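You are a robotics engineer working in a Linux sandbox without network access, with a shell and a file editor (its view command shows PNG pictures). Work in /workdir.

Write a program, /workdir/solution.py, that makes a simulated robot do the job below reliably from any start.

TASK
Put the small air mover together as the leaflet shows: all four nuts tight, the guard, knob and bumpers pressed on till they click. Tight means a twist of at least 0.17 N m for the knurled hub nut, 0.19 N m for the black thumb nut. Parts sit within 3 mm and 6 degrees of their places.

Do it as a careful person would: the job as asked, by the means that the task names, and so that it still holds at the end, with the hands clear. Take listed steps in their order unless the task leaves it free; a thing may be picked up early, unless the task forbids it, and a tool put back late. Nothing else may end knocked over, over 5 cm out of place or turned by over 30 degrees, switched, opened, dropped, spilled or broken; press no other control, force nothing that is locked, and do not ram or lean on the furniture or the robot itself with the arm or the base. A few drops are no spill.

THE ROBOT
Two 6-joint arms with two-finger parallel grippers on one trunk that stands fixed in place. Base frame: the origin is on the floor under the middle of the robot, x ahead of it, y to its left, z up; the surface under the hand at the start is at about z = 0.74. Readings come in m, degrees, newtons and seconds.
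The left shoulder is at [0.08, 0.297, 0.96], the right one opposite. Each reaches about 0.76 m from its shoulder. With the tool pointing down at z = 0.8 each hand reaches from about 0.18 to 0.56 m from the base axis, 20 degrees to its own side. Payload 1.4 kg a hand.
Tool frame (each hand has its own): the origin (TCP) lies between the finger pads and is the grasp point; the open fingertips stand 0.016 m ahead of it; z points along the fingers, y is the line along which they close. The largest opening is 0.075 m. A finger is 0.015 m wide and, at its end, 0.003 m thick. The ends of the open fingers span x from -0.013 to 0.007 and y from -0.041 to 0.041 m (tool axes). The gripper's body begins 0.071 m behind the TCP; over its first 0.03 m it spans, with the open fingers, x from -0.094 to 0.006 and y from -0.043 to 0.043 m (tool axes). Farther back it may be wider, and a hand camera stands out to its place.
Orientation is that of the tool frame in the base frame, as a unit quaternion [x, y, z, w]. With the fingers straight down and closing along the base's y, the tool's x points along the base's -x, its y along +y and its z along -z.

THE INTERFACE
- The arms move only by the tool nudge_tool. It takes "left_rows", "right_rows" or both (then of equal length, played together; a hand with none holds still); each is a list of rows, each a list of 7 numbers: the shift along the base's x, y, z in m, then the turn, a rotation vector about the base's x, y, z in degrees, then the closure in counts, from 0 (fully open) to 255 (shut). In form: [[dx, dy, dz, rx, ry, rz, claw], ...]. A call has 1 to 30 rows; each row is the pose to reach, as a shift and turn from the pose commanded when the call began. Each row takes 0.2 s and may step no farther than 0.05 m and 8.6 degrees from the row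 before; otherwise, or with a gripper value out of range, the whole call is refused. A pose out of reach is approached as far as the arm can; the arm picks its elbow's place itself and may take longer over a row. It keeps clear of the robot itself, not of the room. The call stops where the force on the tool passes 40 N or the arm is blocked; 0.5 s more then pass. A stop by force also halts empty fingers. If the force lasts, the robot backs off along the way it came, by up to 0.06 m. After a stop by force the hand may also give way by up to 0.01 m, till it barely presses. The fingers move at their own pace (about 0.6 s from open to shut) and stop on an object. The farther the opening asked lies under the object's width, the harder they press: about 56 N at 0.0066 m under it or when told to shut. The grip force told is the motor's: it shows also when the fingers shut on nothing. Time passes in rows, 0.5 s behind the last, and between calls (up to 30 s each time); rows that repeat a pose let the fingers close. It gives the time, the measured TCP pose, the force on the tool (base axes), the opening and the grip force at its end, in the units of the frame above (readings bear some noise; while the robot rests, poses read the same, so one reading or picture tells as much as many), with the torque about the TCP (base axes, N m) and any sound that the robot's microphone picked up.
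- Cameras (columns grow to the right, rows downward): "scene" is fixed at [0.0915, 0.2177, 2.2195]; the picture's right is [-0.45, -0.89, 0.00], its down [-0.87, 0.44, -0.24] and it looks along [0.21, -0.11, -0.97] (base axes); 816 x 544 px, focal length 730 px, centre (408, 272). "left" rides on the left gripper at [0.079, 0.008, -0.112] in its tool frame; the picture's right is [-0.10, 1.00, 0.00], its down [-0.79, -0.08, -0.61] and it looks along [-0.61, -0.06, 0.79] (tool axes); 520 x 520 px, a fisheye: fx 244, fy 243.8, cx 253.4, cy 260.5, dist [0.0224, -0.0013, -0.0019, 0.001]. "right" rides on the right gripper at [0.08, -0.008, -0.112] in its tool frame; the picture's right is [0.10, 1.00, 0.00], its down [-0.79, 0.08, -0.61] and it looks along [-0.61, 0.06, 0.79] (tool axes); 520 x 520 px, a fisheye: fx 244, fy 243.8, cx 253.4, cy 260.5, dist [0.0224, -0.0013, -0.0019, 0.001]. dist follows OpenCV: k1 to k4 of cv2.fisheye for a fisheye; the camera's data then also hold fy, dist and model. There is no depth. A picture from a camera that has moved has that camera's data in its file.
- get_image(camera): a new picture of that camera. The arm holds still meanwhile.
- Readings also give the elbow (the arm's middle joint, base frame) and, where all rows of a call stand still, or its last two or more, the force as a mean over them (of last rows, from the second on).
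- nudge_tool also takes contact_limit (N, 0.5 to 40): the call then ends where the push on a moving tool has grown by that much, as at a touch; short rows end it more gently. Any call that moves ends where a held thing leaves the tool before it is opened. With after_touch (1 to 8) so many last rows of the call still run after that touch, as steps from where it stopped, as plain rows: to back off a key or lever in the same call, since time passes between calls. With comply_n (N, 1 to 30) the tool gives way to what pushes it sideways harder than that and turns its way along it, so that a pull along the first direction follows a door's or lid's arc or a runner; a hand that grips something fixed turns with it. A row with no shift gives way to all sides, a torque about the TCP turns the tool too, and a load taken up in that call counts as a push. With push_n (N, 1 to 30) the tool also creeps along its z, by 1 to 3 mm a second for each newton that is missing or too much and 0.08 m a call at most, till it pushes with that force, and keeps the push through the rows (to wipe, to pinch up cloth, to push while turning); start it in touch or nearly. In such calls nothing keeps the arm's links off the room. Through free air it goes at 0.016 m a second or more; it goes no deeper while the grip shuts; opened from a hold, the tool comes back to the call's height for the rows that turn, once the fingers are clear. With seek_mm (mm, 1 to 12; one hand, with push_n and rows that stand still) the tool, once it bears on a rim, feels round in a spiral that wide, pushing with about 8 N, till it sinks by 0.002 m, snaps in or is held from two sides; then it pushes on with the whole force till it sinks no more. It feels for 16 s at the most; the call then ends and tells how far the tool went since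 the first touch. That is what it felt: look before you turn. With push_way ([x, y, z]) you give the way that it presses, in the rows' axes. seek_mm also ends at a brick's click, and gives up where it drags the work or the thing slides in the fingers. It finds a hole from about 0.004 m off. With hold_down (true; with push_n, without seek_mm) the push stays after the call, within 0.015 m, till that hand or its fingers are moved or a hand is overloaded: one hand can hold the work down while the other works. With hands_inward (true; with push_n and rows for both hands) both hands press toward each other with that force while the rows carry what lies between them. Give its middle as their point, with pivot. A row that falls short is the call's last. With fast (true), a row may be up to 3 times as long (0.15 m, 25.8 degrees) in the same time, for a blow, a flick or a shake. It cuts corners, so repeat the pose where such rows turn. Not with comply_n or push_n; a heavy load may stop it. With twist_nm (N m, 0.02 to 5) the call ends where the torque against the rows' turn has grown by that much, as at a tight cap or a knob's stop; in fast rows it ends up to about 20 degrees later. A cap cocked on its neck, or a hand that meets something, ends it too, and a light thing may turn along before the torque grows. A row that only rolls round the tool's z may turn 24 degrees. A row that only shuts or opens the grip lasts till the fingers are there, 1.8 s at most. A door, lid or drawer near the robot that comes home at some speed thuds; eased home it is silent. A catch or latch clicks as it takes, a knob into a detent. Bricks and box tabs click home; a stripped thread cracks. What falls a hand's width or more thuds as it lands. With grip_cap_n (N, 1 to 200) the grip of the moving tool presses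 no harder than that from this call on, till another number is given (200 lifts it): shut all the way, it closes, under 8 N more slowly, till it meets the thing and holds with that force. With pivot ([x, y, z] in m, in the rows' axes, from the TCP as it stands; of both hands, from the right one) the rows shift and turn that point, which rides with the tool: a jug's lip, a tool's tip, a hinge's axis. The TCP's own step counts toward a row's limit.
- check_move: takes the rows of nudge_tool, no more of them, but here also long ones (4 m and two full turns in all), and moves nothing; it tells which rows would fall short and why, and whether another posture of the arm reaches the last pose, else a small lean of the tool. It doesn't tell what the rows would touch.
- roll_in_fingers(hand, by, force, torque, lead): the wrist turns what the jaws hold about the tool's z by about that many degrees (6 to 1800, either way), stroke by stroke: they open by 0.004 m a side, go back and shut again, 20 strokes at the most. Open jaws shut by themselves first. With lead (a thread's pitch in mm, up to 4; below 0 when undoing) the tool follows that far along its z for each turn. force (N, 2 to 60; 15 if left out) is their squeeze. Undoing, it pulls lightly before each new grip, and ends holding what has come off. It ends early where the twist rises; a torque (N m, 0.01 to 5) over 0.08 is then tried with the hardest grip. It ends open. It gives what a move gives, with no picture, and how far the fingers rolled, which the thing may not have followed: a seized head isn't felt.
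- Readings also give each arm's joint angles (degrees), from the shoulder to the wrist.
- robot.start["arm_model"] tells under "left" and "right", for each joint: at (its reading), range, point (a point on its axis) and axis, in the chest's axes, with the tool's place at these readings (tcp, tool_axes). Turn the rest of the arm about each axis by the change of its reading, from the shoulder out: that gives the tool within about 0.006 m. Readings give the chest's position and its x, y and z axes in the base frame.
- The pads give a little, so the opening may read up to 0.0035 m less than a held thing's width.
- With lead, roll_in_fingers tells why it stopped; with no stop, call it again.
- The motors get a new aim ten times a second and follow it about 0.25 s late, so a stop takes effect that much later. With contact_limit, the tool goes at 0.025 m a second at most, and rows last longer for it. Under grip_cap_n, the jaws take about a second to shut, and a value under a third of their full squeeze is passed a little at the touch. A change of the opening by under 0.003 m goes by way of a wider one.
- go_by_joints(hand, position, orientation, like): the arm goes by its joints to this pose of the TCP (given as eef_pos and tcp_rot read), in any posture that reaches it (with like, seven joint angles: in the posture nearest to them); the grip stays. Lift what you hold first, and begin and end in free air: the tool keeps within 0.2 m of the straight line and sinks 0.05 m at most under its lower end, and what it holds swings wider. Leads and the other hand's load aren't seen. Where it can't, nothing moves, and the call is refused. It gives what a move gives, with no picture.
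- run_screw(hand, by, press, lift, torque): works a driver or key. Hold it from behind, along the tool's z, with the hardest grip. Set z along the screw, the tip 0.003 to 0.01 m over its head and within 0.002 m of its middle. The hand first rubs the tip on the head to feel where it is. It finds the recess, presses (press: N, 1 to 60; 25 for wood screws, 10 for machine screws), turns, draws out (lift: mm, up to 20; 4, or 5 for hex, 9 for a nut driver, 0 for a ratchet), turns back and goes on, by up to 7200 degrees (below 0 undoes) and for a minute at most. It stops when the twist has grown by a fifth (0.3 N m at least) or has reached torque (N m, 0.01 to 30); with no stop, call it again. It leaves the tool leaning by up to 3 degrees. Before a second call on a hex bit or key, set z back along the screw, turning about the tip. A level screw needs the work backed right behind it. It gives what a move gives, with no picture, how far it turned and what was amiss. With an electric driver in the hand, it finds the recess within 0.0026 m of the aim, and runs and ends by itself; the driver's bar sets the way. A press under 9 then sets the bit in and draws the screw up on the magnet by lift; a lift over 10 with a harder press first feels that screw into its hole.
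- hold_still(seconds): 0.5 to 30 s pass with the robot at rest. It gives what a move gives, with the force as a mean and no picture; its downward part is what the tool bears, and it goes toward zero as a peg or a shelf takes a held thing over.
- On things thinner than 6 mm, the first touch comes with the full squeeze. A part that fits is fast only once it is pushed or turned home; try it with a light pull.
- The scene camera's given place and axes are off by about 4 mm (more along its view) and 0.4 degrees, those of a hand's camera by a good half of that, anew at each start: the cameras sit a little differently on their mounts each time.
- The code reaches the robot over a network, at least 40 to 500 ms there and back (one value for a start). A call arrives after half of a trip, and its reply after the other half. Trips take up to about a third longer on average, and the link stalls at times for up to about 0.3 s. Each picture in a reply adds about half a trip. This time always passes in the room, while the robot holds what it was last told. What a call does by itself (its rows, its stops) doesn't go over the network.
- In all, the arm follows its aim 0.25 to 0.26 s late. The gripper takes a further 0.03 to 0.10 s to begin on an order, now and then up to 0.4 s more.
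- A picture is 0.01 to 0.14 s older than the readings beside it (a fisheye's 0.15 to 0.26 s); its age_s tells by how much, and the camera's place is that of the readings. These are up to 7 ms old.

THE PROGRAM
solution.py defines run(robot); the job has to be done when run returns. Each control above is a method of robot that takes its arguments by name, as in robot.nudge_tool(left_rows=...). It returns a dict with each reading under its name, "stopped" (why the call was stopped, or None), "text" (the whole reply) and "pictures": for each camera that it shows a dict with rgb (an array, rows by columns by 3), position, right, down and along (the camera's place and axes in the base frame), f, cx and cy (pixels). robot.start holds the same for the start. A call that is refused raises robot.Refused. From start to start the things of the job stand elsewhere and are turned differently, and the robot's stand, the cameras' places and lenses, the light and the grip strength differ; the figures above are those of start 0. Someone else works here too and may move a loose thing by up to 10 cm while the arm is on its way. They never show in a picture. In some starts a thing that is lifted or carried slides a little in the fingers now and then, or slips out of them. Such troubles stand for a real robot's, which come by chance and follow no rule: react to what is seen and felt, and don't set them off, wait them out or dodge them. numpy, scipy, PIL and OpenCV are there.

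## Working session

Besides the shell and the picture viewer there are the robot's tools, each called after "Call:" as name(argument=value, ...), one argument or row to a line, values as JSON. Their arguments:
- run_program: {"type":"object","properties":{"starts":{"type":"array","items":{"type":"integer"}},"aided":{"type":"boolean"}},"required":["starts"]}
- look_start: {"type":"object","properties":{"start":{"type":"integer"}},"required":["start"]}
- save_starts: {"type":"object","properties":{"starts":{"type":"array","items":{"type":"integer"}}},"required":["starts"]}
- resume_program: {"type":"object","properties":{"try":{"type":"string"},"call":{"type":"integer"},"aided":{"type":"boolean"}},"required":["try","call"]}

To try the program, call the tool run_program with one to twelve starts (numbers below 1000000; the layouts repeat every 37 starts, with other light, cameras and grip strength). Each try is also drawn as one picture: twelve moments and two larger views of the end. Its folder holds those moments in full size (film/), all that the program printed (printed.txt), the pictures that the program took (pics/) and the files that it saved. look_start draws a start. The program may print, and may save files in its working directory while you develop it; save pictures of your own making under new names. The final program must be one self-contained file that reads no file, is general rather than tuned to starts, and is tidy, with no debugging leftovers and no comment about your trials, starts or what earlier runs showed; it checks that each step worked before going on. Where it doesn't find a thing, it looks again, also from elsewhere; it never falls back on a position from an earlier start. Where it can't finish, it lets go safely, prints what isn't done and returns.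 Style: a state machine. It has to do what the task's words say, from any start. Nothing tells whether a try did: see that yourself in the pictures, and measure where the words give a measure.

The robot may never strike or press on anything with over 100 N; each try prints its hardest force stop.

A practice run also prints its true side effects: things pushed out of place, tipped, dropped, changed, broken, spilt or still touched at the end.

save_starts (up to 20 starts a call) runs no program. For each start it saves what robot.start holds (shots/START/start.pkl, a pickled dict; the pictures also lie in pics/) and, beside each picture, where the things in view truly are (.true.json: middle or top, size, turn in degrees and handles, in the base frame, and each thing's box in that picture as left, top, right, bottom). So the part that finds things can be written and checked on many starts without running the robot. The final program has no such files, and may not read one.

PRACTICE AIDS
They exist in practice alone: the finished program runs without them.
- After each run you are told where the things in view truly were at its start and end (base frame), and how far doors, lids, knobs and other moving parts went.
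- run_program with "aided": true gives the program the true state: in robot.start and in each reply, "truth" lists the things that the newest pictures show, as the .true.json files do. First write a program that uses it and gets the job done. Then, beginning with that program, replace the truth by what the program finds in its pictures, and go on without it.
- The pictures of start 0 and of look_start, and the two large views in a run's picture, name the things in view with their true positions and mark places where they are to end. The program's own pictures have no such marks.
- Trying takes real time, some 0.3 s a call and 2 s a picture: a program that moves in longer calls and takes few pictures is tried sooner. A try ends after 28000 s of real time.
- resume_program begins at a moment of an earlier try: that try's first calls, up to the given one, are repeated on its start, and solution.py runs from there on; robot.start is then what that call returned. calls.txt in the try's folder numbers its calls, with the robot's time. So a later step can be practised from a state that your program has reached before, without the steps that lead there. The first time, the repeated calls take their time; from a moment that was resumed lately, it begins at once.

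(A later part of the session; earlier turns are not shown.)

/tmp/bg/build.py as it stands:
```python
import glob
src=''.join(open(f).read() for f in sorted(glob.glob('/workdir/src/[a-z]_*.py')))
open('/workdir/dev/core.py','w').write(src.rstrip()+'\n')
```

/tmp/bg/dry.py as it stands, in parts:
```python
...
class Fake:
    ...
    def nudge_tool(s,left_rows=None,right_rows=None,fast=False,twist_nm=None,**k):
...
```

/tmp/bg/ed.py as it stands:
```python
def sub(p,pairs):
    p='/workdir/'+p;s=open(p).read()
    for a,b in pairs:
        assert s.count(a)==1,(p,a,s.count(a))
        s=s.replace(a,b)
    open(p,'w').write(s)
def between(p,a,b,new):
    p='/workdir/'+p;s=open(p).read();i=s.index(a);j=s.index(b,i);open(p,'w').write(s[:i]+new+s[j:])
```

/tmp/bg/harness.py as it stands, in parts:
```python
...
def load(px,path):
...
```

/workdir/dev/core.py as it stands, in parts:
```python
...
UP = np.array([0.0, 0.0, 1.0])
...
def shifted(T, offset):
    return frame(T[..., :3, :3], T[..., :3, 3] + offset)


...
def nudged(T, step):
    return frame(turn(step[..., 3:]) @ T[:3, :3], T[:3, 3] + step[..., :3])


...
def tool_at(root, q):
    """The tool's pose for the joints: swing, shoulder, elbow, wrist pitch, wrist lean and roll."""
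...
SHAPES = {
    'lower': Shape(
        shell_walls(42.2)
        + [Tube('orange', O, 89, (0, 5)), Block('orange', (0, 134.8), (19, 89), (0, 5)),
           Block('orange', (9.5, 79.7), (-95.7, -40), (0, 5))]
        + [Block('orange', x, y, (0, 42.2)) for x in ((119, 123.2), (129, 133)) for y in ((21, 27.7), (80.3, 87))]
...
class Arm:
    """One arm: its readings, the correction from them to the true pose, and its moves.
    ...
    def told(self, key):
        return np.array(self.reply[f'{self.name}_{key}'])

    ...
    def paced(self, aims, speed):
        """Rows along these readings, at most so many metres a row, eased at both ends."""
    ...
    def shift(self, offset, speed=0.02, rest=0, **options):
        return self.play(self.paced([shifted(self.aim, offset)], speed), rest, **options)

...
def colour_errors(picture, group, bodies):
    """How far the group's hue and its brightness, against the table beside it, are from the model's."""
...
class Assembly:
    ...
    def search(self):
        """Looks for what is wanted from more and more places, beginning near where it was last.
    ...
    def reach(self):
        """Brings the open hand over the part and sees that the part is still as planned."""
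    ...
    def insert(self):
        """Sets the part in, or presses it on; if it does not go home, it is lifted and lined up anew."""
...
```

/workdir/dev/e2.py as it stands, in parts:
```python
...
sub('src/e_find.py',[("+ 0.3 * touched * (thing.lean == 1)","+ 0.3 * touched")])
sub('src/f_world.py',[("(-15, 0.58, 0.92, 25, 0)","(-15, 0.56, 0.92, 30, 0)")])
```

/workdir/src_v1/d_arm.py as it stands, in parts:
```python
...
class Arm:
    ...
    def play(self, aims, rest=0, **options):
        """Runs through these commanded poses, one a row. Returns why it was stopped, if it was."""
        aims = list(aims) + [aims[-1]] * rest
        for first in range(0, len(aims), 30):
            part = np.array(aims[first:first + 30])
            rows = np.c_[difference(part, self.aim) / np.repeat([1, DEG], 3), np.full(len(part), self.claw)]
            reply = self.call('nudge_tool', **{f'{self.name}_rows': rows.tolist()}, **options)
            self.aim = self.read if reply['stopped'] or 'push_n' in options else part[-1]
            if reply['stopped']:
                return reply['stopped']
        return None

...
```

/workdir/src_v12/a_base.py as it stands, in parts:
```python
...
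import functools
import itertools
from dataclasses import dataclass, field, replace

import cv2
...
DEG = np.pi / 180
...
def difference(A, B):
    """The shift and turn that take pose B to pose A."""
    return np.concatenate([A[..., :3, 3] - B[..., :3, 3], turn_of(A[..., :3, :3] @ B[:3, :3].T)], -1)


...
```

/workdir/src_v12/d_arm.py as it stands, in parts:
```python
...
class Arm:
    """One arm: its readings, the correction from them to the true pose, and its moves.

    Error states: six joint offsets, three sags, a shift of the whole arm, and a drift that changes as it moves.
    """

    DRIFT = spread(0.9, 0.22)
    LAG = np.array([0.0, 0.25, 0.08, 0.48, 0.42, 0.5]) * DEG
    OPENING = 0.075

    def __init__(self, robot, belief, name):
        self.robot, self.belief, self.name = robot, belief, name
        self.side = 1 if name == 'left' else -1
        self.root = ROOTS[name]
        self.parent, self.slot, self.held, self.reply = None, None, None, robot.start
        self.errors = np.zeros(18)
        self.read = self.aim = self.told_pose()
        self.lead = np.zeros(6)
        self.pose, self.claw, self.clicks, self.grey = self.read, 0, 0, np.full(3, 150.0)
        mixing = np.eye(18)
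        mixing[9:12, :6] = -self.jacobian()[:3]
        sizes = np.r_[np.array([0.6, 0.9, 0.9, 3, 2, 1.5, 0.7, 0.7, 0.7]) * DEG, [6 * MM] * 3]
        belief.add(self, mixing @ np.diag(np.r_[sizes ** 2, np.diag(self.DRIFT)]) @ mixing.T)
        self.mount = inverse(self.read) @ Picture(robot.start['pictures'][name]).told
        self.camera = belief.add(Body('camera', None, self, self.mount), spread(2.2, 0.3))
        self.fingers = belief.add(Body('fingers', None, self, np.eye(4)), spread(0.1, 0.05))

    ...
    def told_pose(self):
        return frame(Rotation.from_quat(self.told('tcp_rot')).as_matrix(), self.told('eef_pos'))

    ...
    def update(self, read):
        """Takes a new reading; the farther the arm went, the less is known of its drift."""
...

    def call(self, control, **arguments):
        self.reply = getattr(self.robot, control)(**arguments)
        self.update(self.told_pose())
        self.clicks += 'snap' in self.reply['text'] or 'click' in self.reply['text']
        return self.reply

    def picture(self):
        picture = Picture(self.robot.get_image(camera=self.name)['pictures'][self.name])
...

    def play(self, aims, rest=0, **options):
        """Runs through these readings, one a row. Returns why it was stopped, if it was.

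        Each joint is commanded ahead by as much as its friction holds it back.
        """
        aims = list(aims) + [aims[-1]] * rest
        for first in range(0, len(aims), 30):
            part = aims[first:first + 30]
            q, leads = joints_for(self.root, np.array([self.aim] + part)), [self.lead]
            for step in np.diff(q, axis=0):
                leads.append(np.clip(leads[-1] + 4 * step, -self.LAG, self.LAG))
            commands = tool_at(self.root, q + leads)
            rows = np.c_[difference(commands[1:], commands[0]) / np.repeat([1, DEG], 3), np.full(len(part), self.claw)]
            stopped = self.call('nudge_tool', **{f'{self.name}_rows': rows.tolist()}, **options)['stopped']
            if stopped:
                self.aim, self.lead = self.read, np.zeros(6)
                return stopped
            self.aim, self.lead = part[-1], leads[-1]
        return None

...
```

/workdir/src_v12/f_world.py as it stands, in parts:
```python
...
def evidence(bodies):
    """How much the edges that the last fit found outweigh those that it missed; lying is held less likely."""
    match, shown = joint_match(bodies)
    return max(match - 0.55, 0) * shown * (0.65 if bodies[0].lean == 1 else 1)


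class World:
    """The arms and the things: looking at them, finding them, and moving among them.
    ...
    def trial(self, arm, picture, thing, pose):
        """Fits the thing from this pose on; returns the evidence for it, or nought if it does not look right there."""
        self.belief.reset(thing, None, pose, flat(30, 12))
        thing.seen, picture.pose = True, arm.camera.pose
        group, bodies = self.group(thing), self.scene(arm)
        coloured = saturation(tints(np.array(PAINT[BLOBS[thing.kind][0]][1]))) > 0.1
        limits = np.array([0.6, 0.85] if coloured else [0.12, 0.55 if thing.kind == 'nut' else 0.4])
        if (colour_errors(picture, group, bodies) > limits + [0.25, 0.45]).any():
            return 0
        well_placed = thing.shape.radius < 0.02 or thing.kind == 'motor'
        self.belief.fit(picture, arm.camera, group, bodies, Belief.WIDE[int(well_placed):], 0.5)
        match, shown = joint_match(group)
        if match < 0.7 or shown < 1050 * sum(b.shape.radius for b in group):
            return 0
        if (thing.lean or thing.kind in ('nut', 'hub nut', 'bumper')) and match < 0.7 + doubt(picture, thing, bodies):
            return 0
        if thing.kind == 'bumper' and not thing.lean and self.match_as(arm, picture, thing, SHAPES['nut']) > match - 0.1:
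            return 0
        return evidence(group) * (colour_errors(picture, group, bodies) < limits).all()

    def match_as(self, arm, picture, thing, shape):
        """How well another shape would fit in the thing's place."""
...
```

```bash
cd /workdir/dev; export OMP_NUM_THREADS=1 OPENBLAS_NUM_THREADS=1; cat > e3.py <<'E'
from ed import *
sub('src/a_base.py',[("import itertools\n","import itertools\nimport re\n")])
sub('src/d_arm.py',[('''    def play(self, aims, rest=0, **options):
        """Runs through these readings, one a row. Returns why it was stopped, if it was.

        Each joint is commanded ahead by as much as its friction holds it back.
        """
''','''    def send(self, commands, **options):
        """Sends the rows that lead from the first of these commanded poses through the others."""
        steps = difference(commands[1:], commands[0]) / np.repeat([1, DEG], 3)
        rows = np.c_[steps, np.full(len(steps), self.claw)]
        return self.call('nudge_tool', **{f'{self.name}_rows': rows.tolist()}, **options)

    def play(self, aims, rest=0, **options):
        """Runs through these readings, one a row. Returns why it was stopped, if it was.

        Each joint is commanded ahead by as much as its friction holds it back.
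        Where a row falls short, the command is taken back to where the hand has got to.
        """
'''),('''            rows = np.c_[difference(commands[1:], commands[0]) / np.repeat([1, DEG], 3), np.full(len(part), self.claw)]
            stopped = self.call('nudge_tool', **{f'{self.name}_rows': rows.tolist()}, **options)['stopped']
''','''            stopped = self.send(commands, **options)['stopped']
            short = re.search(r'out of reach.*?rows? (\\d+)', self.reply['text'])
            if short and not stopped:
                stopped = 'out of reach'
                self.send(np.array([commands[min(int(short[1]), len(part))], self.read]), fast=True)
''')])
sub('src/f_world.py',[("self.match_as(arm, picture, thing, SHAPES['nut']) > match - 0.1:","self.match_as(arm, picture, thing, SHAPES['nut']) > 0.55:")])
E
PYTHONPATH=. python e3.py && python build.py; python lint.py core.py | tail -3
(timeout 250 python sv.py v 029_start218 029_start185 029_start220 029_start186 029_start189 029_start190 > ../tmp/sv_a.txt 2>&1 &); timeout 250 python sv.py v 029_start191 029_start193 029_start194 029_start196 029_start197 029_start198 > ../tmp/sv_b.txt 2>&1; sleep 8; grep -h '^029\|Error' ../tmp/sv_?.txt | cut -c1-250; grep -h ' bumper ' ../tmp/sv_?.txt | cut -c1-100
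```

```text
undefined ['trouble']
long lines []
[]
029_start218 12 unseen [] [('n', 0, 0.5, 0.5), ('n', 0, 0.53, 0.18), ('n', 0, 0.44, 0.3), ('b', 0, 0.43, 0.05), ('b', 0, 0.45, 0.16), ('b', 0, 0.44, 0.25)]
029_start185 12 unseen ['bumper'] [('n', 0, 0.36, 0.18), ('n', 0, 0.3, 0.06), ('n', 0, 0.42, 0.49), ('b', 0, 0.47, 0.18), ('b', 0, 0.37, 0.41), ('b', 0, -9.0, 0.0)]
029_start220 13 unseen [] [('n', 0, 0.45, 0.19), ('n', 0, 0.24, -0.09), ('n', 0, 0.27, 0.12), ('b', 0, 0.48, 0.13), ('b', 0, 0.32, 0.15), ('b', 0, 0.3, 0.3)]
029_start186 10 unseen ['bumper'] [('n', 0, 0.59, 0.07), ('n', 0, 0.44, 0.08), ('n', 0, 0.3, 0.18), ('b', 0, 0.23, -0.05), ('b', 0, 0.24, 0.15), ('b', 0, -9.0, 0.0)]
029_start189 14 unseen [] [('n', 0, 0.38, 0.17), ('n', 0, 0.56, 0.04), ('n', 0, 0.3, 0.37), ('b', 0, 0.3, 0.07), ('b', 0, 0.42, 0.47), ('b', 0, 0.26, 0.44)]
029_start190 19 unseen ['guard'] [('n', 0, 0.58, 0.13), ('n', 0, 0.42, 0.13), ('n', 0, 0.59, 0.01), ('b', 0, 0.61, 0.25), ('b', 0, 0.25, 0.05), ('b', 0, 0.38, 0.53)]
029_start191 12 unseen [] [('n', 0, 0.6, 0.12), ('n', 0, 0.44, 0.14), ('n', 0, 0.41, 0.41), ('b', 0, 0.48, 0.44), ('b', 0, 0.39, 0.28), ('b', 0, 0.42, 0.36)]
029_start193 12 unseen [] [('n', 0, 0.58, 0.04), ('n', 0, 0.5, 0.24), ('n', 0, 0.67, 0.16), ('b', 0, 0.45, 0.03), ('b', 0, 0.38, 0.03), ('b', 0, 0.36, -0.02)]
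029_start194 11 unseen ['bumper'] [('n', 0, 0.54, 0.16), ('n', 0, 0.63, 0.07), ('n', 0, 0.46, 0.55), ('b', 0, 0.39, 0.18), ('b', 0, 0.4, 0.26), ('b', 0, -9.0, 0.0)]
029_start196 12 unseen [] [('n', 0, 0.25, -0.07), ('n', 0, 0.49, 0.18), ('n', 0, 0.29, 0.07), ('b', 0, 0.35, 0.24), ('b', 0, 0.59, -0.03), ('b', 0, 0.43, 0.41)]
029_right.json [('capacitor', [0.4, -0.32]), ('hub nut', [0.42, -0.58])] lost []
029_start197 12 unseen [] [('n', 0, 0.37, -0.12), ('n', 0, 0.4, 0.09), ('n', 0, 0.53, 0.27), ('b', 0, 0.6, 0.03), ('b', 0, 0.59, 0.19), ('b', 0, 0.48, 0.26)]
029_right.json [] lost []
029_start198 18 unseen ['stand'] [('n', 0, 0.43, 0.23), ('n', 0, 0.67, -0.03), ('n', 0, 0.41, 0.35), ('b', 0, 0.54, 0.04), ('b', 0, 0.38, 0.04), ('b', 0, 0.38, 0.11)]
     bumper [0.53 0.18] 0.82/16 e0.0 doubt 0.00 [0.02 0.32] 
     bumper [0.43 0.05] 0.86/26 e8.1 doubt 0.00 [0.03 0.14] asnut 0.24
     bumper [0.45 0.16] 0.86/24 e7.4 doubt 0.00 [0.03 0.07] asnut 0.26
     bumper [0.44 0.25] 0.85/20 e6.1 doubt 0.00 [0.03 0.06] asnut 0.22
     bumper [0.47 0.18] 0.86/26 e8.1 doubt 0.00 [0.05 0.01] asnut 0.46
     bumper [0.42 0.49] 0.63/10 e0.0 doubt 0.00 [0.05 0.64] 
     bumper [0.75 0.14] 0.76/26 e0.0 doubt 0.29 [0.2  0.51] 
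     bumper [0.36 0.41] 0.86/19 e5.9 doubt 0.00 [0.02 0.05] asnut 0.39
     bumper [0.47 0.13] 0.87/27 e8.5 doubt 0.00 [0.04 0.12] asnut 0.39
     bumper [0.27 0.11] 0.84/14 e0.0 doubt 0.00 [0.01 0.38] 
     bumper [ 0.42 -0.24] 0.82/26 e0.0 doubt 0.29 [0.1  0.12] 
     bumper [0.7  0.07] 0.75/27 e0.0 doubt 0.35 [0.09 0.26] 
     bumper [0.71 0.03] 0.81/26 e0.0 doubt 0.25 [0.1  0.05] 
     bumper [ 0.59 -0.05] 0.71/28 e0.0 doubt 0.25 [0.26 0.5 ] 
     bumper [ 0.63 -0.1 ] 0.62/26 e0.0 doubt 0.26 [0.13 0.41] 
     bumper [0.32 0.14] 0.85/19 e5.8 doubt 0.00 [0.02 0.03] asnut 0.33
     bumper [0.44 0.2 ] 0.71/27 e0.0 doubt 0.09 [0.08 0.51] 
     bumper [ 0.6 -0.2] 0.80/26 e0.0 doubt 0.37 [0.34 0.5 ] 
     bumper [0.71 0.09] 0.79/23 e0.0 doubt 0.16 [0.07 0.1 ] 
     bumper [0.66 0.15] 0.72/27 e0.0 doubt 0.35 [0.08 0.01] 
     bumper [0.63 0.01] 0.61/26 e0.0 doubt 0.38 [0.11 0.46] 
     bumper [ 0.62 -0.19] 0.73/23 e0.0 doubt 0.45 [0.06 0.19] 
     bumper [ 0.63 -0.13] 0.61/26 e0.0 doubt 0.32 [0.12 0.37] 
     bumper [ 0.59 -0.19] 0.65/26 e0.0 doubt 0.33 [0.28 0.4 ] 
     bumper [ 0.52 -0.44] 0.62/26 e0.0 doubt 0.25 [0.22 0.68] 
     bumper [ 0.6 -0.2] 0.75/26 e0.0 doubt 0.38 [0.37 0.45] 
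     bumper [0.3 0.3] 0.85/26 e7.7 doubt 0.01 [0.02 0.01] asnut 0.37
     bumper [ 0.23 -0.05] 0.85/21 e6.3 doubt 0.00 [0.01 0.14] asnut 0.23
     bumper [ 0.31 -0.29] 0.65/26 e0.0 doubt 0.16 [0.04 0.1 ] 
     bumper [0.24 0.15] 0.86/21 e6.4 doubt 0.00 [0.02 0.11] asnut 0.24
     bumper [0.31 0.33] 0.86/26 e0.0 doubt 0.00 [0.02 0.03] 
     bumper [ 0.42 -0.51] 0.72/13 e0.0 doubt 0.12 [0.04 0.16] 
     bumper [ 0.42 -0.59] 0.67/27 e0.0 doubt 0.31 [0.04 0.09] 
     bumper [ 0.31 -0.26] 0.60/14 e0.0 doubt 0.15 [0.08 0.1 ] 
     bumper [0.71 0.  ] 0.75/27 e0.0 doubt 0.33 [0.18 0.01] 
     bumper [ 0.72 -0.13] 0.72/27 e0.0 doubt 0.19 [0.2  0.37] 
     bumper [0.3  0.07] 0.86/25 e7.7 doubt 0.00 [0.03 0.01] asnut 0.34
     bumper [0.42 0.47] 0.86/26 e8.0 doubt 0.00 [0.03 0.02] asnut 0.35
     bumper [ 0.73 -0.11] 0.66/27 e0.0 doubt 0.30 [0.31 0.46] 
     bumper [ 0.73 -0.09] 0.63/28 e0.0 doubt 0.42 [0.31 0.55] 
     bumper [ 0.79 -0.27] 0.64/26 e0.0 doubt 0.40 [0.07 0.38] 
     bumper [ 0.74 -0.27] 0.71/26 e0.0 doubt 0.44 [0.4  0.49] 
     bumper [ 0.79 -0.23] 0.68/26 e0.0 doubt 0.44 [0.09 0.3 ] 
     bumper [ 0.74 -0.26] 0.74/26 e0.0 doubt 0.32 [0.36 0.42] 
     bumper [ 0.52 -0.25] 0.63/19 e0.0 doubt 0.13 [0.1  0.11] 
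     bumper [ 0.19 -0.15] 0.73/26 e0.0 doubt 0.16 [0.29 0.01] 
     bumper [0.26 0.44] 0.85/26 e7.8 doubt 0.00 [0.02 0.02] asnut 0.44
     bumper [0.69 0.03] 0.78/26 e0.0 doubt 0.39 [0.28 0.56] 
     bumper [ 0.67 -0.14] 0.82/26 e0.0 doubt 0.33 [0.33 0.36] 
     bumper [0.7  0.17] 0.64/27 e0.0 doubt 0.35 [0.16 0.07] 
     bumper [ 0.75 -0.01] 0.70/27 e0.0 doubt 0.20 [0.46 0.38] 
     bumper [0.68 0.02] 0.67/26 e0.0 doubt 0.41 [0.21 0.49] 
     bumper [0.76 0.15] 0.71/27 e0.0 doubt 0.34 [0.1  0.09] 
     bumper [0.61 0.25] 0.86/22 e6.8 doubt 0.05 [0.03 0.07] asnut 0.40
     bumper [0.69 0.21] 0.64/27 e0.0 doubt 0.12 [0.12 0.01] 
     bumper [0.25 0.05] 0.86/26 e8.1 doubt 0.00 [0.03 0.02] asnut 0.46
     bumper [0.38 0.53] 0.86/26 e8.1 doubt 0.00 [0.03 0.05] asnut 0.54
     bumper [0.72 0.18] 0.65/27 e0.0 doubt 0.15 [0.84 0.12] 
     bumper [0.8  0.24] 0.67/27 e0.0 doubt 0.15 [0.1  0.12] 
     bumper [0.48 0.44] 0.87/26 e8.2 doubt 0.00 [0.02 0.09] asnut 0.34
     bumper [0.39 0.28] 0.87/19 e6.0 doubt 0.00 [0.02 0.07] asnut 0.43
     bumper [0.42 0.36] 0.87/24 e7.6 doubt 0.00 [0.02 0.02] asnut 0.39
     bumper [0.45 0.03] 0.85/26 e7.9 doubt 0.00 [0.03 0.03] asnut 0.43
     bumper [0.38 0.02] 0.85/24 e7.2 doubt 0.00 [0.02 0.05] asnut 0.36
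     bumper [ 0.36 -0.02] 0.85/24 e7.3 doubt 0.00 [0.02 0.04] asnut 0.34
     bumper [0.4  0.17] 0.84/24 e6.9 doubt 0.00 [0.03 0.01] asnut 0.26
     bumper [ 0.53 -0.32] 0.78/27 e0.0 doubt 0.00 [0.4 0.1] 
     bumper [0.4  0.26] 0.85/26 e7.7 doubt 0.00 [0.03 0.04] asnut 0.35
     bumper [0.37 0.33] 0.86/26 e0.0 doubt 0.00 [0.03 0.05] 
     bumper [0.29 0.08] 0.85/16 e0.0 doubt 0.00 [0.01 0.51] 
     bumper [0.35 0.24] 0.86/23 e7.2 doubt 0.00 [0.01 0.05] asnut 0.49
     bumper [0.75 0.03] 0.74/26 e0.0 doubt 0.30 [0.2  0.03] 
     bumper [ 0.59 -0.03] 0.81/20 e5.3 doubt 0.08 [0.05 0.05] asnut 0.44
     bumper [ 0.74 -0.11] 0.80/27 e0.0 doubt 0.19 [0.2  0.42] 
     bumper [0.74 0.02] 0.80/27 e0.0 doubt 0.30 [0.18 0.02] 
     bumper [0.42 0.41] 0.86/24 e7.6 doubt 0.00 [0.01 0.07] asnut 0.49
     bumper [0.6  0.03] 0.87/27 e8.5 doubt 0.00 [0.06 0.08] asnut 0.46
     bumper [0.53 0.21] 0.86/27 e8.4 doubt 0.00 [0.04 0.03] asnut 0.44
     bumper [0.54 0.27] 0.61/21 e0.0 doubt 0.00 [0.04 0.42] 
     bumper [0.59 0.19] 0.86/26 e8.0 doubt 0.00 [0.05 0.12] asnut 0.51
     bumper [0.58 0.2 ] 0.64/64 e0.0 doubt 0.00 [0.04 0.1 ] 
     bumper [0.58 0.2 ] 0.64/65 e0.0 doubt 0.00 [0.04 0.06] 
     bumper [0.58 0.19] 0.63/42 e0.0 doubt 0.00 [0.04 0.07] 
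     bumper [0.58 0.19] 0.73/40 e4.7 doubt 0.00 [0.05 0.17] asnut 0.78
     bumper [0.59 0.19] 0.69/40 e0.0 doubt 0.00 [0.05 0.11] 
     bumper [0.59 0.19] 0.78/42 e6.3 doubt 0.00 [0.05 0.12] asnut 0.79
     bumper [0.59 0.19] 0.76/42 e5.8 doubt 0.00 [0.05 0.02] asnut 0.79
     bumper [0.59 0.2 ] 0.70/40 e0.0 doubt 0.00 [0.05 0.06] 
     bumper [0.59 0.2 ] 0.64/42 e0.0 doubt 0.00 [0.04 0.01] 
     bumper [0.58 0.26] 0.62/26 e0.0 doubt 0.00 [0.06 0.1 ] 
     bumper [ 0.37 -0.06] 0.72/26 e0.0 doubt 0.15 [0.23 0.42] 
     bumper [0.47 0.26] 0.85/23 e7.0 doubt 0.00 [0.03 0.08] asnut 0.49
     bumper [0.54 0.04] 0.87/26 e8.3 doubt 0.00 [0.04 0.08] asnut 0.47
     bumper [0.38 0.04] 0.86/24 e7.5 doubt 0.00 [0.04 0.01] asnut 0.41
     bumper [0.38 0.11] 0.84/20 e5.9 doubt 0.00 [0.03 0.02] asnut 0.40
```

```bash
cd /workdir/dev; export OMP_NUM_THREADS=1 OPENBLAS_NUM_THREADS=1; cat > e4.py <<'E'
from ed import *
sub('src/f_world.py',[('''        if thing.kind == 'bumper' and not thing.lean and self.match_as(arm, picture, thing, SHAPES['nut']) > 0.55:
            return 0
        return evidence(group) * (colour_errors(picture, group, bodies) < limits).all()
''','''        errors = colour_errors(picture, group, bodies)
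        like_nut = thing.kind == 'bumper' and not thing.lean
        if like_nut and self.match_as(arm, picture, thing, SHAPES['nut']) > match - max(0.1, 0.8 * errors[1]):
            return 0
        return evidence(group) * (errors < limits).all()
''')])
E
PYTHONPATH=. python e4.py && python build.py; python lint.py core.py | tail -3
(timeout 250 python sv.py q 029_start218 029_start185 > ../tmp/sv_a.txt 2>&1 &); timeout 250 python sv.py q 029_start186 029_start194  > ../tmp/sv_b.txt 2>&1; sleep 3; cat ../tmp/sv_?.txt | cut -c1-250
cat > ../solution.py <<'E'
import sys;sys.path.insert(0,'/workdir/dev')
from harness import *
from core import *
def run(robot):
    w=World(robot);l,r=w.arms;call=Arm.call
    def f(a,*x,**k):
        out=call(a,*x,**k)
        print('   ',a.name,len(k[a.name+'_rows']),out['clock'],a.told('joint angles'),[x[:170] for x in a.reply['text'].split('\n') if 'allow' not in x and not x.startswith(('left_','right_','chest','clock','truth','{','[','  '))]);return out
    Arm.call=f
    def show(a,tag): print('==',tag,'read',a.read[:3,3]*1e3,'aim',a.aim[:3,3]*1e3)
    def park(a):
        for _ in range(3):
            try: w.park(a);break
            except Trouble as t: print(t)
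        show(a,'park')
    park(r)
    T=tool_at(l.root,np.array([-38,55,40,70,29,66])*DEG)
    for off in (.012,.025):
        l.play(l.paced([T],.03),2);show(l,'there')
        l.aim=shifted(l.aim,[-off,off,0])
        print(l.play(l.paced([T],.03),2));show(l,'offset')
        print(l.shift(.05*UP,.012,1));show(l,'up')
        park(l)
    l.play(l.paced([shifted(T,[-.02,.02,0])],.03),2);show(l,'there')
    G=shifted(tool_at(r.root,np.array([20,45,45,74,28,68])*DEG),[0,.1,0])
    print(r.play(r.paced([G],.03),2));show(r,'near')
    park(l);park(r)
E
```

```text
undefined ['trouble']
long lines []
[]
029_start218 12 unseen [] [('n', 0, 0.5, 0.5), ('n', 0, 0.53, 0.18), ('n', 0, 0.44, 0.3), ('b', 0, 0.43, 0.05), ('b', 0, 0.45, 0.16), ('b', 0, 0.44, 0.25)]
029_start185 12 unseen ['bumper'] [('n', 0, 0.36, 0.18), ('n', 0, 0.3, 0.06), ('n', 0, 0.42, 0.49), ('b', 0, 0.47, 0.18), ('b', 0, 0.37, 0.41), ('b', 0, -9.0, 0.0)]
029_start186 10 unseen [] [('n', 0, 0.59, 0.07), ('n', 0, 0.44, 0.08), ('n', 0, 0.3, 0.18), ('b', 0, 0.23, -0.05), ('b', 0, 0.24, 0.15), ('b', 0, 0.31, 0.33)]
029_start194 11 unseen [] [('n', 0, 0.54, 0.16), ('n', 0, 0.63, 0.07), ('n', 0, 0.46, 0.55), ('b', 0, 0.39, 0.18), ('b', 0, 0.4, 0.26), ('b', 0, 0.37, 0.33)]
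```

Call:
run_program(
  starts=[186],
  aided=true,
)

```text
start 186: the program ran to its end; ended at 49 s after 16 calls; force stops 0; side effects: none; picture: runs/031_start186/film.png
truly, at the start (base frame, m): lower fan shell middle [0.385, -0.078, 0.792], turned -89.0 degrees; rubber motor mount middle [0.308, 0.101, 0.747], turned -76.0 degrees; rubber motor mount middle [0.271, 0.29, 0.747], turned -141.0 degrees; rubber motor mount middle [0.353, 0.097, 0.747], turned -170.0 degrees; fan motor middle [0.307, -0.321, 0.771], turned -140.0 degrees; white impeller middle [0.521, -0.322, 0.754], turned -103.0 degrees; green capacitor middle [0.352, -0.43, 0.763], turned 79.0 degrees; snout grille middle [0.535, -0.435, 0.784], turned -90.0 degrees; upper fan shell middle [0.476, 0.237, 0.771], turned -90.0 degrees; knurled hub nut middle [0.403, -0.288, 0.747], turned -176.0 degrees; inlet guard middle [0.392, -0.547, 0.753], turned -70.0 degrees; yellow speed knob middle [0.541, 0.059, 0.749], turned -60.0 degrees; black thumb nut middle [0.3, 0.181, 0.748], turned -179.0 degrees; black thumb nut middle [0.593, 0.074, 0.748], turned 66.0 degrees; black thumb nut middle [0.437, 0.084, 0.748], turned -37.0 degrees; rubber bumper middle [0.243, 0.154, 0.749], turned -41.0 degrees
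truly, at the end (base frame, m): lower fan shell middle [0.385, -0.078, 0.792], turned -89.0 degrees; rubber motor mount middle [0.308, 0.101, 0.747], turned -76.0 degrees; rubber motor mount middle [0.271, 0.29, 0.747], turned -141.0 degrees; rubber motor mount middle [0.353, 0.097, 0.747], turned -170.0 degrees; fan motor middle [0.307, -0.321, 0.771], turned -140.0 degrees; white impeller middle [0.521, -0.322, 0.754], turned -103.0 degrees; green capacitor middle [0.352, -0.43, 0.763], turned 79.0 degrees; snout grille middle [0.535, -0.435, 0.784], turned -90.0 degrees; upper fan shell middle [0.476, 0.237, 0.771], turned -90.0 degrees; knurled hub nut middle [0.403, -0.288, 0.747], turned -176.0 degrees; inlet guard middle [0.392, -0.547, 0.753], turned -70.0 degrees; yellow speed knob middle [0.541, 0.059, 0.749], turned -60.0 degrees; black thumb nut middle [0.3, 0.181, 0.748], turned -179.0 degrees; black thumb nut middle [0.593, 0.074, 0.748], turned 66.0 degrees; black thumb nut middle [0.437, 0.084, 0.748], turned -37.0 degrees; rubber bumper middle [0.243, 0.154, 0.749], turned -41.0 degrees
3.33  959.65]
    left 13 6.0 [ 37.7  55.1   0.   39.8  69.8 118.8  65.6] []
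== there read [508.4  11.2 915.2] aim [505.72   9.46 914.42]
    left 4 7.3 [ 38.1  66.8   0.   18.6  80.6 118.9  66.2] ["left hand out of reach, approached as far as the arm can: row 2 (row 2: the arm can't take that pose from this posture; short by 0.003 m and 0.0 degrees)"]
    left 1 8.3 [ 38.1  66.6   0.   18.   81.4 118.9  66.2] ["left hand out of reach, approached as far as the arm can: row 1 (row 1: the arm can't take that pose from this posture; short by 0.016 m and 1.0 degrees)"]
out of reach
== offset read [513.9   1.7 911.4] aim [513.9   1.7 911.4]
    left 7 10.8 [ 38.   61.3   0.   18.2  87.6 118.9  66.4] []
None
== up read [495.4  16.5 953.2] aim [513.9   1.7 961.4]
    left 19 15.4 [-40.2  -0.5   0.  109.1  61.2  90.1   0. ] []
== park read [264.4 473.  958.3] aim [265.62 473.28 959.15]
    left 21 20.5 [ 37.9  53.9   0.   42.   68.5 119.   66.3] []
== there read [506.7  10.  914.9] aim [505.72   9.46 914.42]
    left 5 21.8 [ 38.   66.8   0.   18.   79.9 119.1  66.4] ["left hand out of reach, approached as far as the arm can: row 2 (row 2: the arm can't take that pose from this posture; short by 0.009 m and 0.0 degrees)"]
    left 1 22.7 [ 38.   67.1   0.   16.4  81.  119.2  66.4] ["left hand out of reach, approached as far as the arm can: row 1 (row 1: the arm can't take that pose from this posture; short by 0.027 m and 1.0 degrees)"]
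out of reach
== offset read [519.2  -0.1 915.5] aim [519.2  -0.1 915.5]
    left 7 24.9 [ 38.2  62.6   0.   14.6  86.8 119.3  66.6] []
None
== up read [504.2   8.8 960. ] aim [519.2  -0.1 965.5]
    left 20 29.6 [-39.3  -0.8   0.  108.7  61.6  91.1   0.4] []
== park read [265.7 472.2 961.4] aim [266.27 472.88 960.7 ]
    left 20 34.4 [ 37.9  44.4   0.   59.6  61.4 119.2  66.4] []
== there read [482.7  29.1 912. ] aim [485.72  29.46 914.42]
    right 24 38.7 [ 22.4  24.7   0.   78.1  54.3  73.1 -33.2] ['right hand out of reach, approached as far as the arm can: row 17 (row 17: the arm would meet the other arm; short by 0.013 m and 3.0 degrees)']
    right 1 39.7 [ 21.5  23.3   0.   80.5  54.4  73.3 -32.2] []
out of reach
== near read [ 452.2 -118.3  965.9] aim [ 452.2 -118.3  965.9]
    left 18 44.1 [-40.2  -0.4   0.  109.5  60.7  90.5  -0.4] []
== park read [264.4 474.6 956.6] aim [265.62 474.08 958.3 ]
    right 19 48.7 [-39.8  -0.2   0.  107.7  62.4  91.1   1. ] []
== park read [ 265.8 -474.3  963.1] aim [ 266.32 -473.93  961.55]
```

```bash
cd /workdir/dev; export OMP_NUM_THREADS=1 OPENBLAS_NUM_THREADS=1; cat > e5.py <<'E'
from ed import *
sub('src/d_arm.py',[('''    def send(self, commands, **options):
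        """Sends the rows that lead from the first of these commanded poses through the others."""
        steps = difference(commands[1:], commands[0]) / np.repeat([1, DEG], 3)
        rows = np.c_[steps, np.full(len(steps), self.claw)]
        return self.call('nudge_tool', **{f'{self.name}_rows': rows.tolist()}, **options)
''','''    def send(self, steps, **options):
        """Sends these shifts and turns from the commanded pose as rows. Returns why they were cut short, if they were."""
        rows = np.c_[steps / np.repeat([1, DEG], 3), np.full(len(steps), self.claw)]
        reply = self.reply = self.robot.nudge_tool(**{f'{self.name}_rows': rows.tolist()}, **options)
        self.update(self.told_pose())
        self.clicks += 'snap' in reply['text'] or 'click' in reply['text']
        short = re.search(self.SHORT + r'.*?rows? (\\d+)', reply['text'])
        sent = steps[:int(short[1])] if short else steps
        self.command = self.read if reply['stopped'] else nudged(self.command, sent[-1])
        return reply['stopped'] or (self.SHORT if short else None)
'''),('''            stopped = self.send(commands, **options)['stopped']
            short = re.search(r'out of reach.*?rows? (\\d+)', self.reply['text'])
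            if short and not stopped:
                stopped = 'out of reach'
                self.send(np.array([commands[min(int(short[1]), len(part))], self.read]), fast=True)
''','''            stopped = self.send(difference(commands[1:], commands[0]), **options)
            if stopped == self.SHORT:
                self.send(difference(self.read, self.command)[None], fast=True)
'''),('''    def call(self, control, **arguments):
        self.reply = getattr(self.robot, control)(**arguments)
        self.update(self.told_pose())
        self.clicks += 'snap' in self.reply['text'] or 'click' in self.reply['text']
        return self.reply

''',''),("    OPENING = 0.075\n","    OPENING = 0.075\n    SHORT = 'out of reach'\n"),
("self.read = self.aim = self.told_pose()","self.read = self.aim = self.command = self.told_pose()"),
('''    Error states: six joint''','''    The aim is the reading that the commanded pose is expected to give.
    Error states: six joint''')])
E
PYTHONPATH=. python e5.py && python build.py; grep -n '\.call(' core.py; python lint.py core.py | tail -3
sed -i "s/call=Arm.call/call=Arm.send/; s/Arm.call=f/Arm.send=f/; s/len(k\[a.name+'_rows'\]),out\['clock'\]/out,difference(a.command,a.read)[:3]*1e3/" ../solution.py
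```

```text
undefined ['trouble']
long lines []
[]
```

Call:
run_program(
  starts=[186],
  aided=true,
)

```text
start 186: the program ran to its end; ended at 48 s after 16 calls; force stops 0; side effects: none; picture: runs/032_start186/film.png
truly, at the start (base frame, m): lower fan shell middle [0.385, -0.078, 0.792], turned -89.0 degrees; rubber motor mount middle [0.308, 0.101, 0.747], turned -76.0 degrees; rubber motor mount middle [0.271, 0.29, 0.747], turned -141.0 degrees; rubber motor mount middle [0.353, 0.097, 0.747], turned -170.0 degrees; fan motor middle [0.307, -0.321, 0.771], turned -140.0 degrees; white impeller middle [0.521, -0.322, 0.754], turned -103.0 degrees; green capacitor middle [0.352, -0.43, 0.763], turned 79.0 degrees; snout grille middle [0.535, -0.435, 0.784], turned -90.0 degrees; upper fan shell middle [0.476, 0.237, 0.771], turned -90.0 degrees; knurled hub nut middle [0.403, -0.288, 0.747], turned -176.0 degrees; inlet guard middle [0.392, -0.547, 0.753], turned -70.0 degrees; yellow speed knob middle [0.541, 0.059, 0.749], turned -60.0 degrees; black thumb nut middle [0.3, 0.181, 0.748], turned -179.0 degrees; black thumb nut middle [0.593, 0.074, 0.748], turned 66.0 degrees; black thumb nut middle [0.437, 0.084, 0.748], turned -37.0 degrees; rubber bumper middle [0.243, 0.154, 0.749], turned -41.0 degrees
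truly, at the end (base frame, m): lower fan shell middle [0.385, -0.078, 0.792], turned -89.0 degrees; rubber motor mount middle [0.308, 0.101, 0.747], turned -76.0 degrees; rubber motor mount middle [0.271, 0.29, 0.747], turned -141.0 degrees; rubber motor mount middle [0.353, 0.097, 0.747], turned -170.0 degrees; fan motor middle [0.307, -0.321, 0.771], turned -140.0 degrees; white impeller middle [0.521, -0.322, 0.754], turned -103.0 degrees; green capacitor middle [0.352, -0.43, 0.763], turned 79.0 degrees; snout grille middle [0.535, -0.435, 0.784], turned -90.0 degrees; upper fan shell middle [0.476, 0.237, 0.771], turned -90.0 degrees; knurled hub nut middle [0.403, -0.288, 0.747], turned -176.0 degrees; inlet guard middle [0.392, -0.547, 0.753], turned -70.0 degrees; yellow speed knob middle [0.541, 0.059, 0.749], turned -60.0 degrees; black thumb nut middle [0.3, 0.181, 0.748], turned -179.0 degrees; black thumb nut middle [0.593, 0.074, 0.748], turned 66.0 degrees; black thumb nut middle [0.437, 0.084, 0.748], turned -37.0 degrees; rubber bumper middle [0.243, 0.154, 0.749], turned -41.0 degrees
-473.3  959.6] aim [ 267.22 -473.43  959.8 ]
    left None [-3.3   0.11 -2.62] [ 37.7  55.1   0.   39.8  69.8 118.8  65.6] []
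== there read [508.4  11.2 915.2] aim [505.72   9.46 914.42]
    left out of reach [ 0.48 -0.27  3.01] [ 38.1  66.4   0.   18.9  80.  118.9  66.2] ["left hand out of reach, approached as far as the arm can: row 2 (row 2: the arm can't take that pose from this posture; short by 0.003 m and 0.0 degrees)"]
    left None [ 5.3 -4.4  0.7] [ 38.   62.    0.   27.6  76.5 118.8  66.3] []
out of reach
== offset read [511.3   4.  908.8] aim [511.3   4.  908.8]
    left None [-0.78 -0.71 -3.98] [ 37.9  62.5   0.   15.1  86.5 118.8  66. ] []
None
== up read [504.6  10.3 958.6] aim [511.3   4.  958.8]
    left None [ 5.45 -2.91  1.74] [-40.   -0.1   0.  108.4  61.5  89.5   0.4] []
== park read [268.5 472.5 959.7] aim [267.67 473.03 959.85]
    left None [ 2.97 -0.06 -0.28] [ 38.   54.3   0.   41.5  68.4 118.8  66. ] []
== there read [506.6   7.5 913.7] aim [505.72   9.46 914.42]
    left out of reach [ 8.7  -8.28  2.41] [ 38.1  66.7   0.   18.3  79.4 118.9  66.1] ["left hand out of reach, approached as far as the arm can: row 2 (row 2: the arm can't take that pose from this posture; short by 0.01 m and 0.0 degrees)"]
    left None [ 17.1 -16.2   4.9] [ 37.9  55.5   0.   40.7  70.5 118.9  66.1] []
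out of reach
== offset read [502.5  13.2 906. ] aim [502.5  13.2 906. ]
    left None [ 7.7  -8.9  -1.63] [ 37.9  61.6   0.   16.   85.8 118.8  65.9] []
None
== up read [506.1  10.4 962. ] aim [502.5  13.2 956. ]
    left None [13.35 -7.41  0.24] [-39.3  -0.8   0.  107.8  62.4  88.2   1.6] []
== park read [272.4 465.2 965.4] aim [269.62 469.38 962.7 ]
    left None [12.25 -7.73 -1.72] [ 37.6  43.6   0.   60.1  59.6 118.6  65.3] []
== there read [487.2  27.  916.6] aim [485.72  29.46 914.42]
    right out of reach [-0.25  9.19 -0.73] [ 22.8  25.5   0.   77.1  54.1  72.5 -34.2] ['right hand out of reach, approached as far as the arm can: row 17 (row 17: the arm would meet the other arm; short by 0.006 m and 2.0 degrees)']
    right None [3.5 6.5 3.2] [ 22.2  25.    0.   78.5  54.2  72.3 -34. ] []
out of reach
== near read [ 458.4 -108.2  964.9] aim [ 458.4 -108.2  964.9]
    left None [ 11.15 -13.34   2.34] [-40.4  -0.4   0.  108.5  61.2  88.8   0.1] []
== park read [268.7 472.7 960.6] aim [267.77 473.13 960.3 ]
    right None [1.45 6.26 0.16] [-39.5  -0.6   0.  108.   62.2  90.8   1. ] []
== park read [ 266.5 -472.4  963.8] aim [ 266.67 -472.98  961.9 ]
```

```bash
cd /workdir/dev; export OMP_NUM_THREADS=1 OPENBLAS_NUM_THREADS=1; cp ../src_v12/d_arm.py ../src_v12/a_base.py ../src/; cat > e6.py <<'E'
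from ed import *
sub('src/d_arm.py',[('''one a row. Returns why it was stopped, if it was.''','''one a row. Returns why it was stopped or fell short, if it did.'''),
('''            stopped = self.call('nudge_tool', **{f'{self.name}_rows': rows.tolist()}, **options)['stopped']
            if stopped:
                self.aim, self.lead = self.read, np.zeros(6)
                return stopped
''','''            reply = self.call('nudge_tool', **{f'{self.name}_rows': rows.tolist()}, **options)
            if reply['stopped'] or 'out of reach' in reply['text']:
                self.aim, self.lead = self.read, np.zeros(6)
                return reply['stopped'] or 'out of reach'
''')])
E
PYTHONPATH=. python e6.py && python build.py; python lint.py core.py | tail -3
sed -i "s/call=Arm.send/call=Arm.call/; s/Arm.send=f/Arm.call=f/; s/out,difference(a.command,a.read)\[:3\]\*1e3/out['clock']/" ../solution.py
cat > t64.py <<'E'
from harness import *
from core import *
import glob
# least elbow and gap between the hands in the logged runs
for f in sorted(glob.glob('/workdir/runs/028*/log.pkl')):
    fh=open(f,'rb');E=[]
    while True:
        try: e=pickle.load(fh)
        except Exception: break
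        if e['name']=='nudge_tool': r=e['r'];E.append((min(r['left_joint angles'][3],r['right_joint angles'][3]),e['n']))
    print(f[14:-8],sorted(E)[:6])
E
timeout 100 python t64.py
```

```text
undefined ['trouble']
long lines []
[]
028_start155 [(37.6, 681), (38.1, 326), (38.7, 17), (40.2, 6), (44.1, 332), (44.1, 702)]
028_start33 [(35.8, 6), (36.2, 222), (40.5, 202), (40.5, 225), (40.6, 307), (41.7, 204)]
028_start35 [(31.5, 36), (31.6, 688), (35.7, 739), (36.0, 744), (39.0, 738), (39.1, 725)]
028_start57 [(32.4, 569), (34.7, 309), (36.3, 598), (36.5, 315), (37.3, 160), (38.5, 166)]
028_start59 [(40.3, 5), (41.1, 666), (41.3, 134), (43.3, 16), (43.7, 675), (50.0, 668)]
028_start60 [(36.1, 16), (37.3, 186), (37.3, 362), (38.3, 191), (38.9, 357), (39.4, 730)]
028_start69 [(37.1, 17), (44.5, 148), (44.6, 163), (46.9, 321), (47.0, 109), (47.7, 113)]
028_start70 [(33.9, 156), (35.4, 150), (36.0, 168), (37.1, 214), (37.2, 172), (37.6, 162)]
028_start71 [(36.2, 408), (37.3, 402), (40.9, 404), (40.9, 406), (40.9, 407), (41.0, 6)]
028_start72 [(32.2, 687), (32.8, 6), (38.9, 699), (40.0, 675), (40.0, 682), (40.0, 689)]
028_start73 [(37.2, 17), (40.9, 636), (41.0, 579), (43.5, 581), (47.9, 562), (48.4, 568)]
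028_start98 [(31.1, 349), (31.1, 676), (31.7, 341), (32.0, 332), (32.8, 343), (33.6, 339)]
```

Call:
run_program(
  starts=[186],
  aided=true,
)

```text
start 186: the program ran to its end; ended at 45 s after 13 calls; force stops 0; side effects: none; picture: runs/033_start186/film.png
truly, at the start (base frame, m): lower fan shell middle [0.385, -0.078, 0.792], turned -89.0 degrees; rubber motor mount middle [0.308, 0.101, 0.747], turned -76.0 degrees; rubber motor mount middle [0.271, 0.29, 0.747], turned -141.0 degrees; rubber motor mount middle [0.353, 0.097, 0.747], turned -170.0 degrees; fan motor middle [0.307, -0.321, 0.771], turned -140.0 degrees; white impeller middle [0.521, -0.322, 0.754], turned -103.0 degrees; green capacitor middle [0.352, -0.43, 0.763], turned 79.0 degrees; snout grille middle [0.535, -0.435, 0.784], turned -90.0 degrees; upper fan shell middle [0.476, 0.237, 0.771], turned -90.0 degrees; knurled hub nut middle [0.403, -0.288, 0.747], turned -176.0 degrees; inlet guard middle [0.392, -0.547, 0.753], turned -70.0 degrees; yellow speed knob middle [0.541, 0.059, 0.749], turned -60.0 degrees; black thumb nut middle [0.3, 0.181, 0.748], turned -179.0 degrees; black thumb nut middle [0.593, 0.074, 0.748], turned 66.0 degrees; black thumb nut middle [0.437, 0.084, 0.748], turned -37.0 degrees; rubber bumper middle [0.243, 0.154, 0.749], turned -41.0 degrees
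truly, at the end (base frame, m): lower fan shell middle [0.385, -0.078, 0.792], turned -89.0 degrees; rubber motor mount middle [0.308, 0.101, 0.747], turned -76.0 degrees; rubber motor mount middle [0.271, 0.29, 0.747], turned -141.0 degrees; rubber motor mount middle [0.353, 0.097, 0.747], turned -170.0 degrees; fan motor middle [0.307, -0.321, 0.771], turned -140.0 degrees; white impeller middle [0.521, -0.322, 0.754], turned -103.0 degrees; green capacitor middle [0.352, -0.43, 0.763], turned 79.0 degrees; snout grille middle [0.535, -0.435, 0.784], turned -90.0 degrees; upper fan shell middle [0.476, 0.237, 0.771], turned -90.0 degrees; knurled hub nut middle [0.403, -0.288, 0.747], turned -176.0 degrees; inlet guard middle [0.392, -0.547, 0.753], turned -70.0 degrees; yellow speed knob middle [0.541, 0.059, 0.749], turned -60.0 degrees; black thumb nut middle [0.3, 0.181, 0.748], turned -179.0 degrees; black thumb nut middle [0.593, 0.074, 0.748], turned 66.0 degrees; black thumb nut middle [0.437, 0.084, 0.748], turned -37.0 degrees; rubber bumper middle [0.243, 0.154, 0.749], turned -41.0 degrees
    right 2.7 [-39.8  -0.1   0.  108.5  61.5  89.9   0.2] []
== park read [ 267.8 -472.8  959.5] aim [ 267.32 -473.18  959.75]
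    left 6.0 [ 37.7  55.1   0.   39.8  69.8 118.8  65.6] []
== there read [508.4  11.2 915.2] aim [505.72   9.46 914.42]
    left 7.2 [ 38.   66.6   0.   18.2  80.1 118.9  66.1] ["left hand out of reach, approached as far as the arm can: row 2 (row 2: the arm can't take that pose from this posture; short by 0.003 m and 0.0 degrees)"]
out of reach
== offset read [517.6  -1.  910.9] aim [517.6  -1.  910.9]
    left 9.5 [ 38.2  62.3   0.   15.3  87.  118.9  66.4] []
None
== up read [501.7   9.6 958.9] aim [517.6  -1.  960.9]
    left 14.0 [-39.8  -0.3   0.  108.8  61.2  91.1   0.3] []
== park read [265.3 474.9 959.1] aim [266.07 474.23 959.55]
    left 19.0 [ 38.1  53.6   0.   42.4  68.9 119.   66.3] []
== there read [503.1  10.2 915.8] aim [505.72   9.46 914.42]
    left 20.2 [ 38.2  65.3   0.   20.8  79.2 119.   66.4] ["left hand out of reach, approached as far as the arm can: row 2 (row 2: the arm can't take that pose from this posture; short by 0.01 m and 0.0 degrees)"]
out of reach
== offset read [515.5  -0.5 911.7] aim [515.5  -0.5 911.7]
    left 22.4 [ 38.2  61.7   0.   17.1  86.9 119.2  66.5] []
None
== up read [499.5  12.1 956.1] aim [515.5  -0.5 961.7]
    left 27.1 [-40.4   0.2   0.  108.3  61.6  90.7  -0.3] []
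== park read [264.3 477.1 958.9] aim [265.57 475.33 959.45]
    left 31.9 [ 37.7  45.4   0.   56.3  63.5 119.3  66.2] []
== there read [486.8  28.4 918.9] aim [485.72  29.46 914.42]
    right 36.2 [ 22.8  25.3   0.   77.1  54.9  72.4 -33.8] ['right hand out of reach, approached as far as the arm can: row 17 (row 17: the arm would meet the other arm; short by 0.01 m and 2.0 degrees)']
out of reach
== near read [ 459.  -103.1  969.7] aim [ 459.  -103.1  969.7]
    left 40.6 [-39.8  -1.2   0.  108.3  61.4  90.5  -0.1] []
== park read [266.9 474.9 965.3] aim [266.87 474.23 962.65]
    right 45.1 [-40.4   0.1   0.  108.5  61.7  89.2  -1.2] []
== park read [ 265.9 -473.3  958.5] aim [ 266.37 -473.43  959.25]
```

```bash
cd /workdir && cp dev/core.py solution.py && cp dev/core.py dev/core_034.py && cp -r src src_v13 && wc solution.py && python -c "import ast;ast.parse(open('solution.py').read());print('ok')" && head -40 solution.py
```

```text
  2267  13846 110459 solution.py
ok
"""Assembles the small air mover with two arms and their hand cameras.

Every part has a simple solid model. The models' edges are fitted to the hand cameras' pictures, and one
Kalman filter keeps the poses of the parts together with the errors of the arms and the camera mounts.
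A state machine works through the leaflet: find a part, pick it, line it up, set it in, fasten and check it.
Lengths are in metres and angles in radians, except in the part models (mm) and where degrees are named.
"""
import collections
import contextlib
import enum
import functools
import itertools
from dataclasses import dataclass, field, replace

import cv2
import numpy as np
from scipy import linalg, ndimage, signal
from scipy.spatial.transform import Rotation

MM = 1e-3
DEG = np.pi / 180
TABLE = 0.74
UP = np.array([0.0, 0.0, 1.0])


# ---------------------------------------------------------------- poses

def turn(vector):
    return cv2.Rodrigues(np.asarray(vector, float))[0]


def turn_of(matrix):
    return Rotation.from_matrix(matrix).as_rotvec()


def about(axis, angle):
    """Rotation matrices about the x, y or z axis (0, 1, 2)."""
    c, s = np.cos(angle), np.sin(angle)
    i, j = (axis + 1) % 3, (axis + 2) % 3
    R = np.zeros(np.shape(angle) + (3, 3))
```

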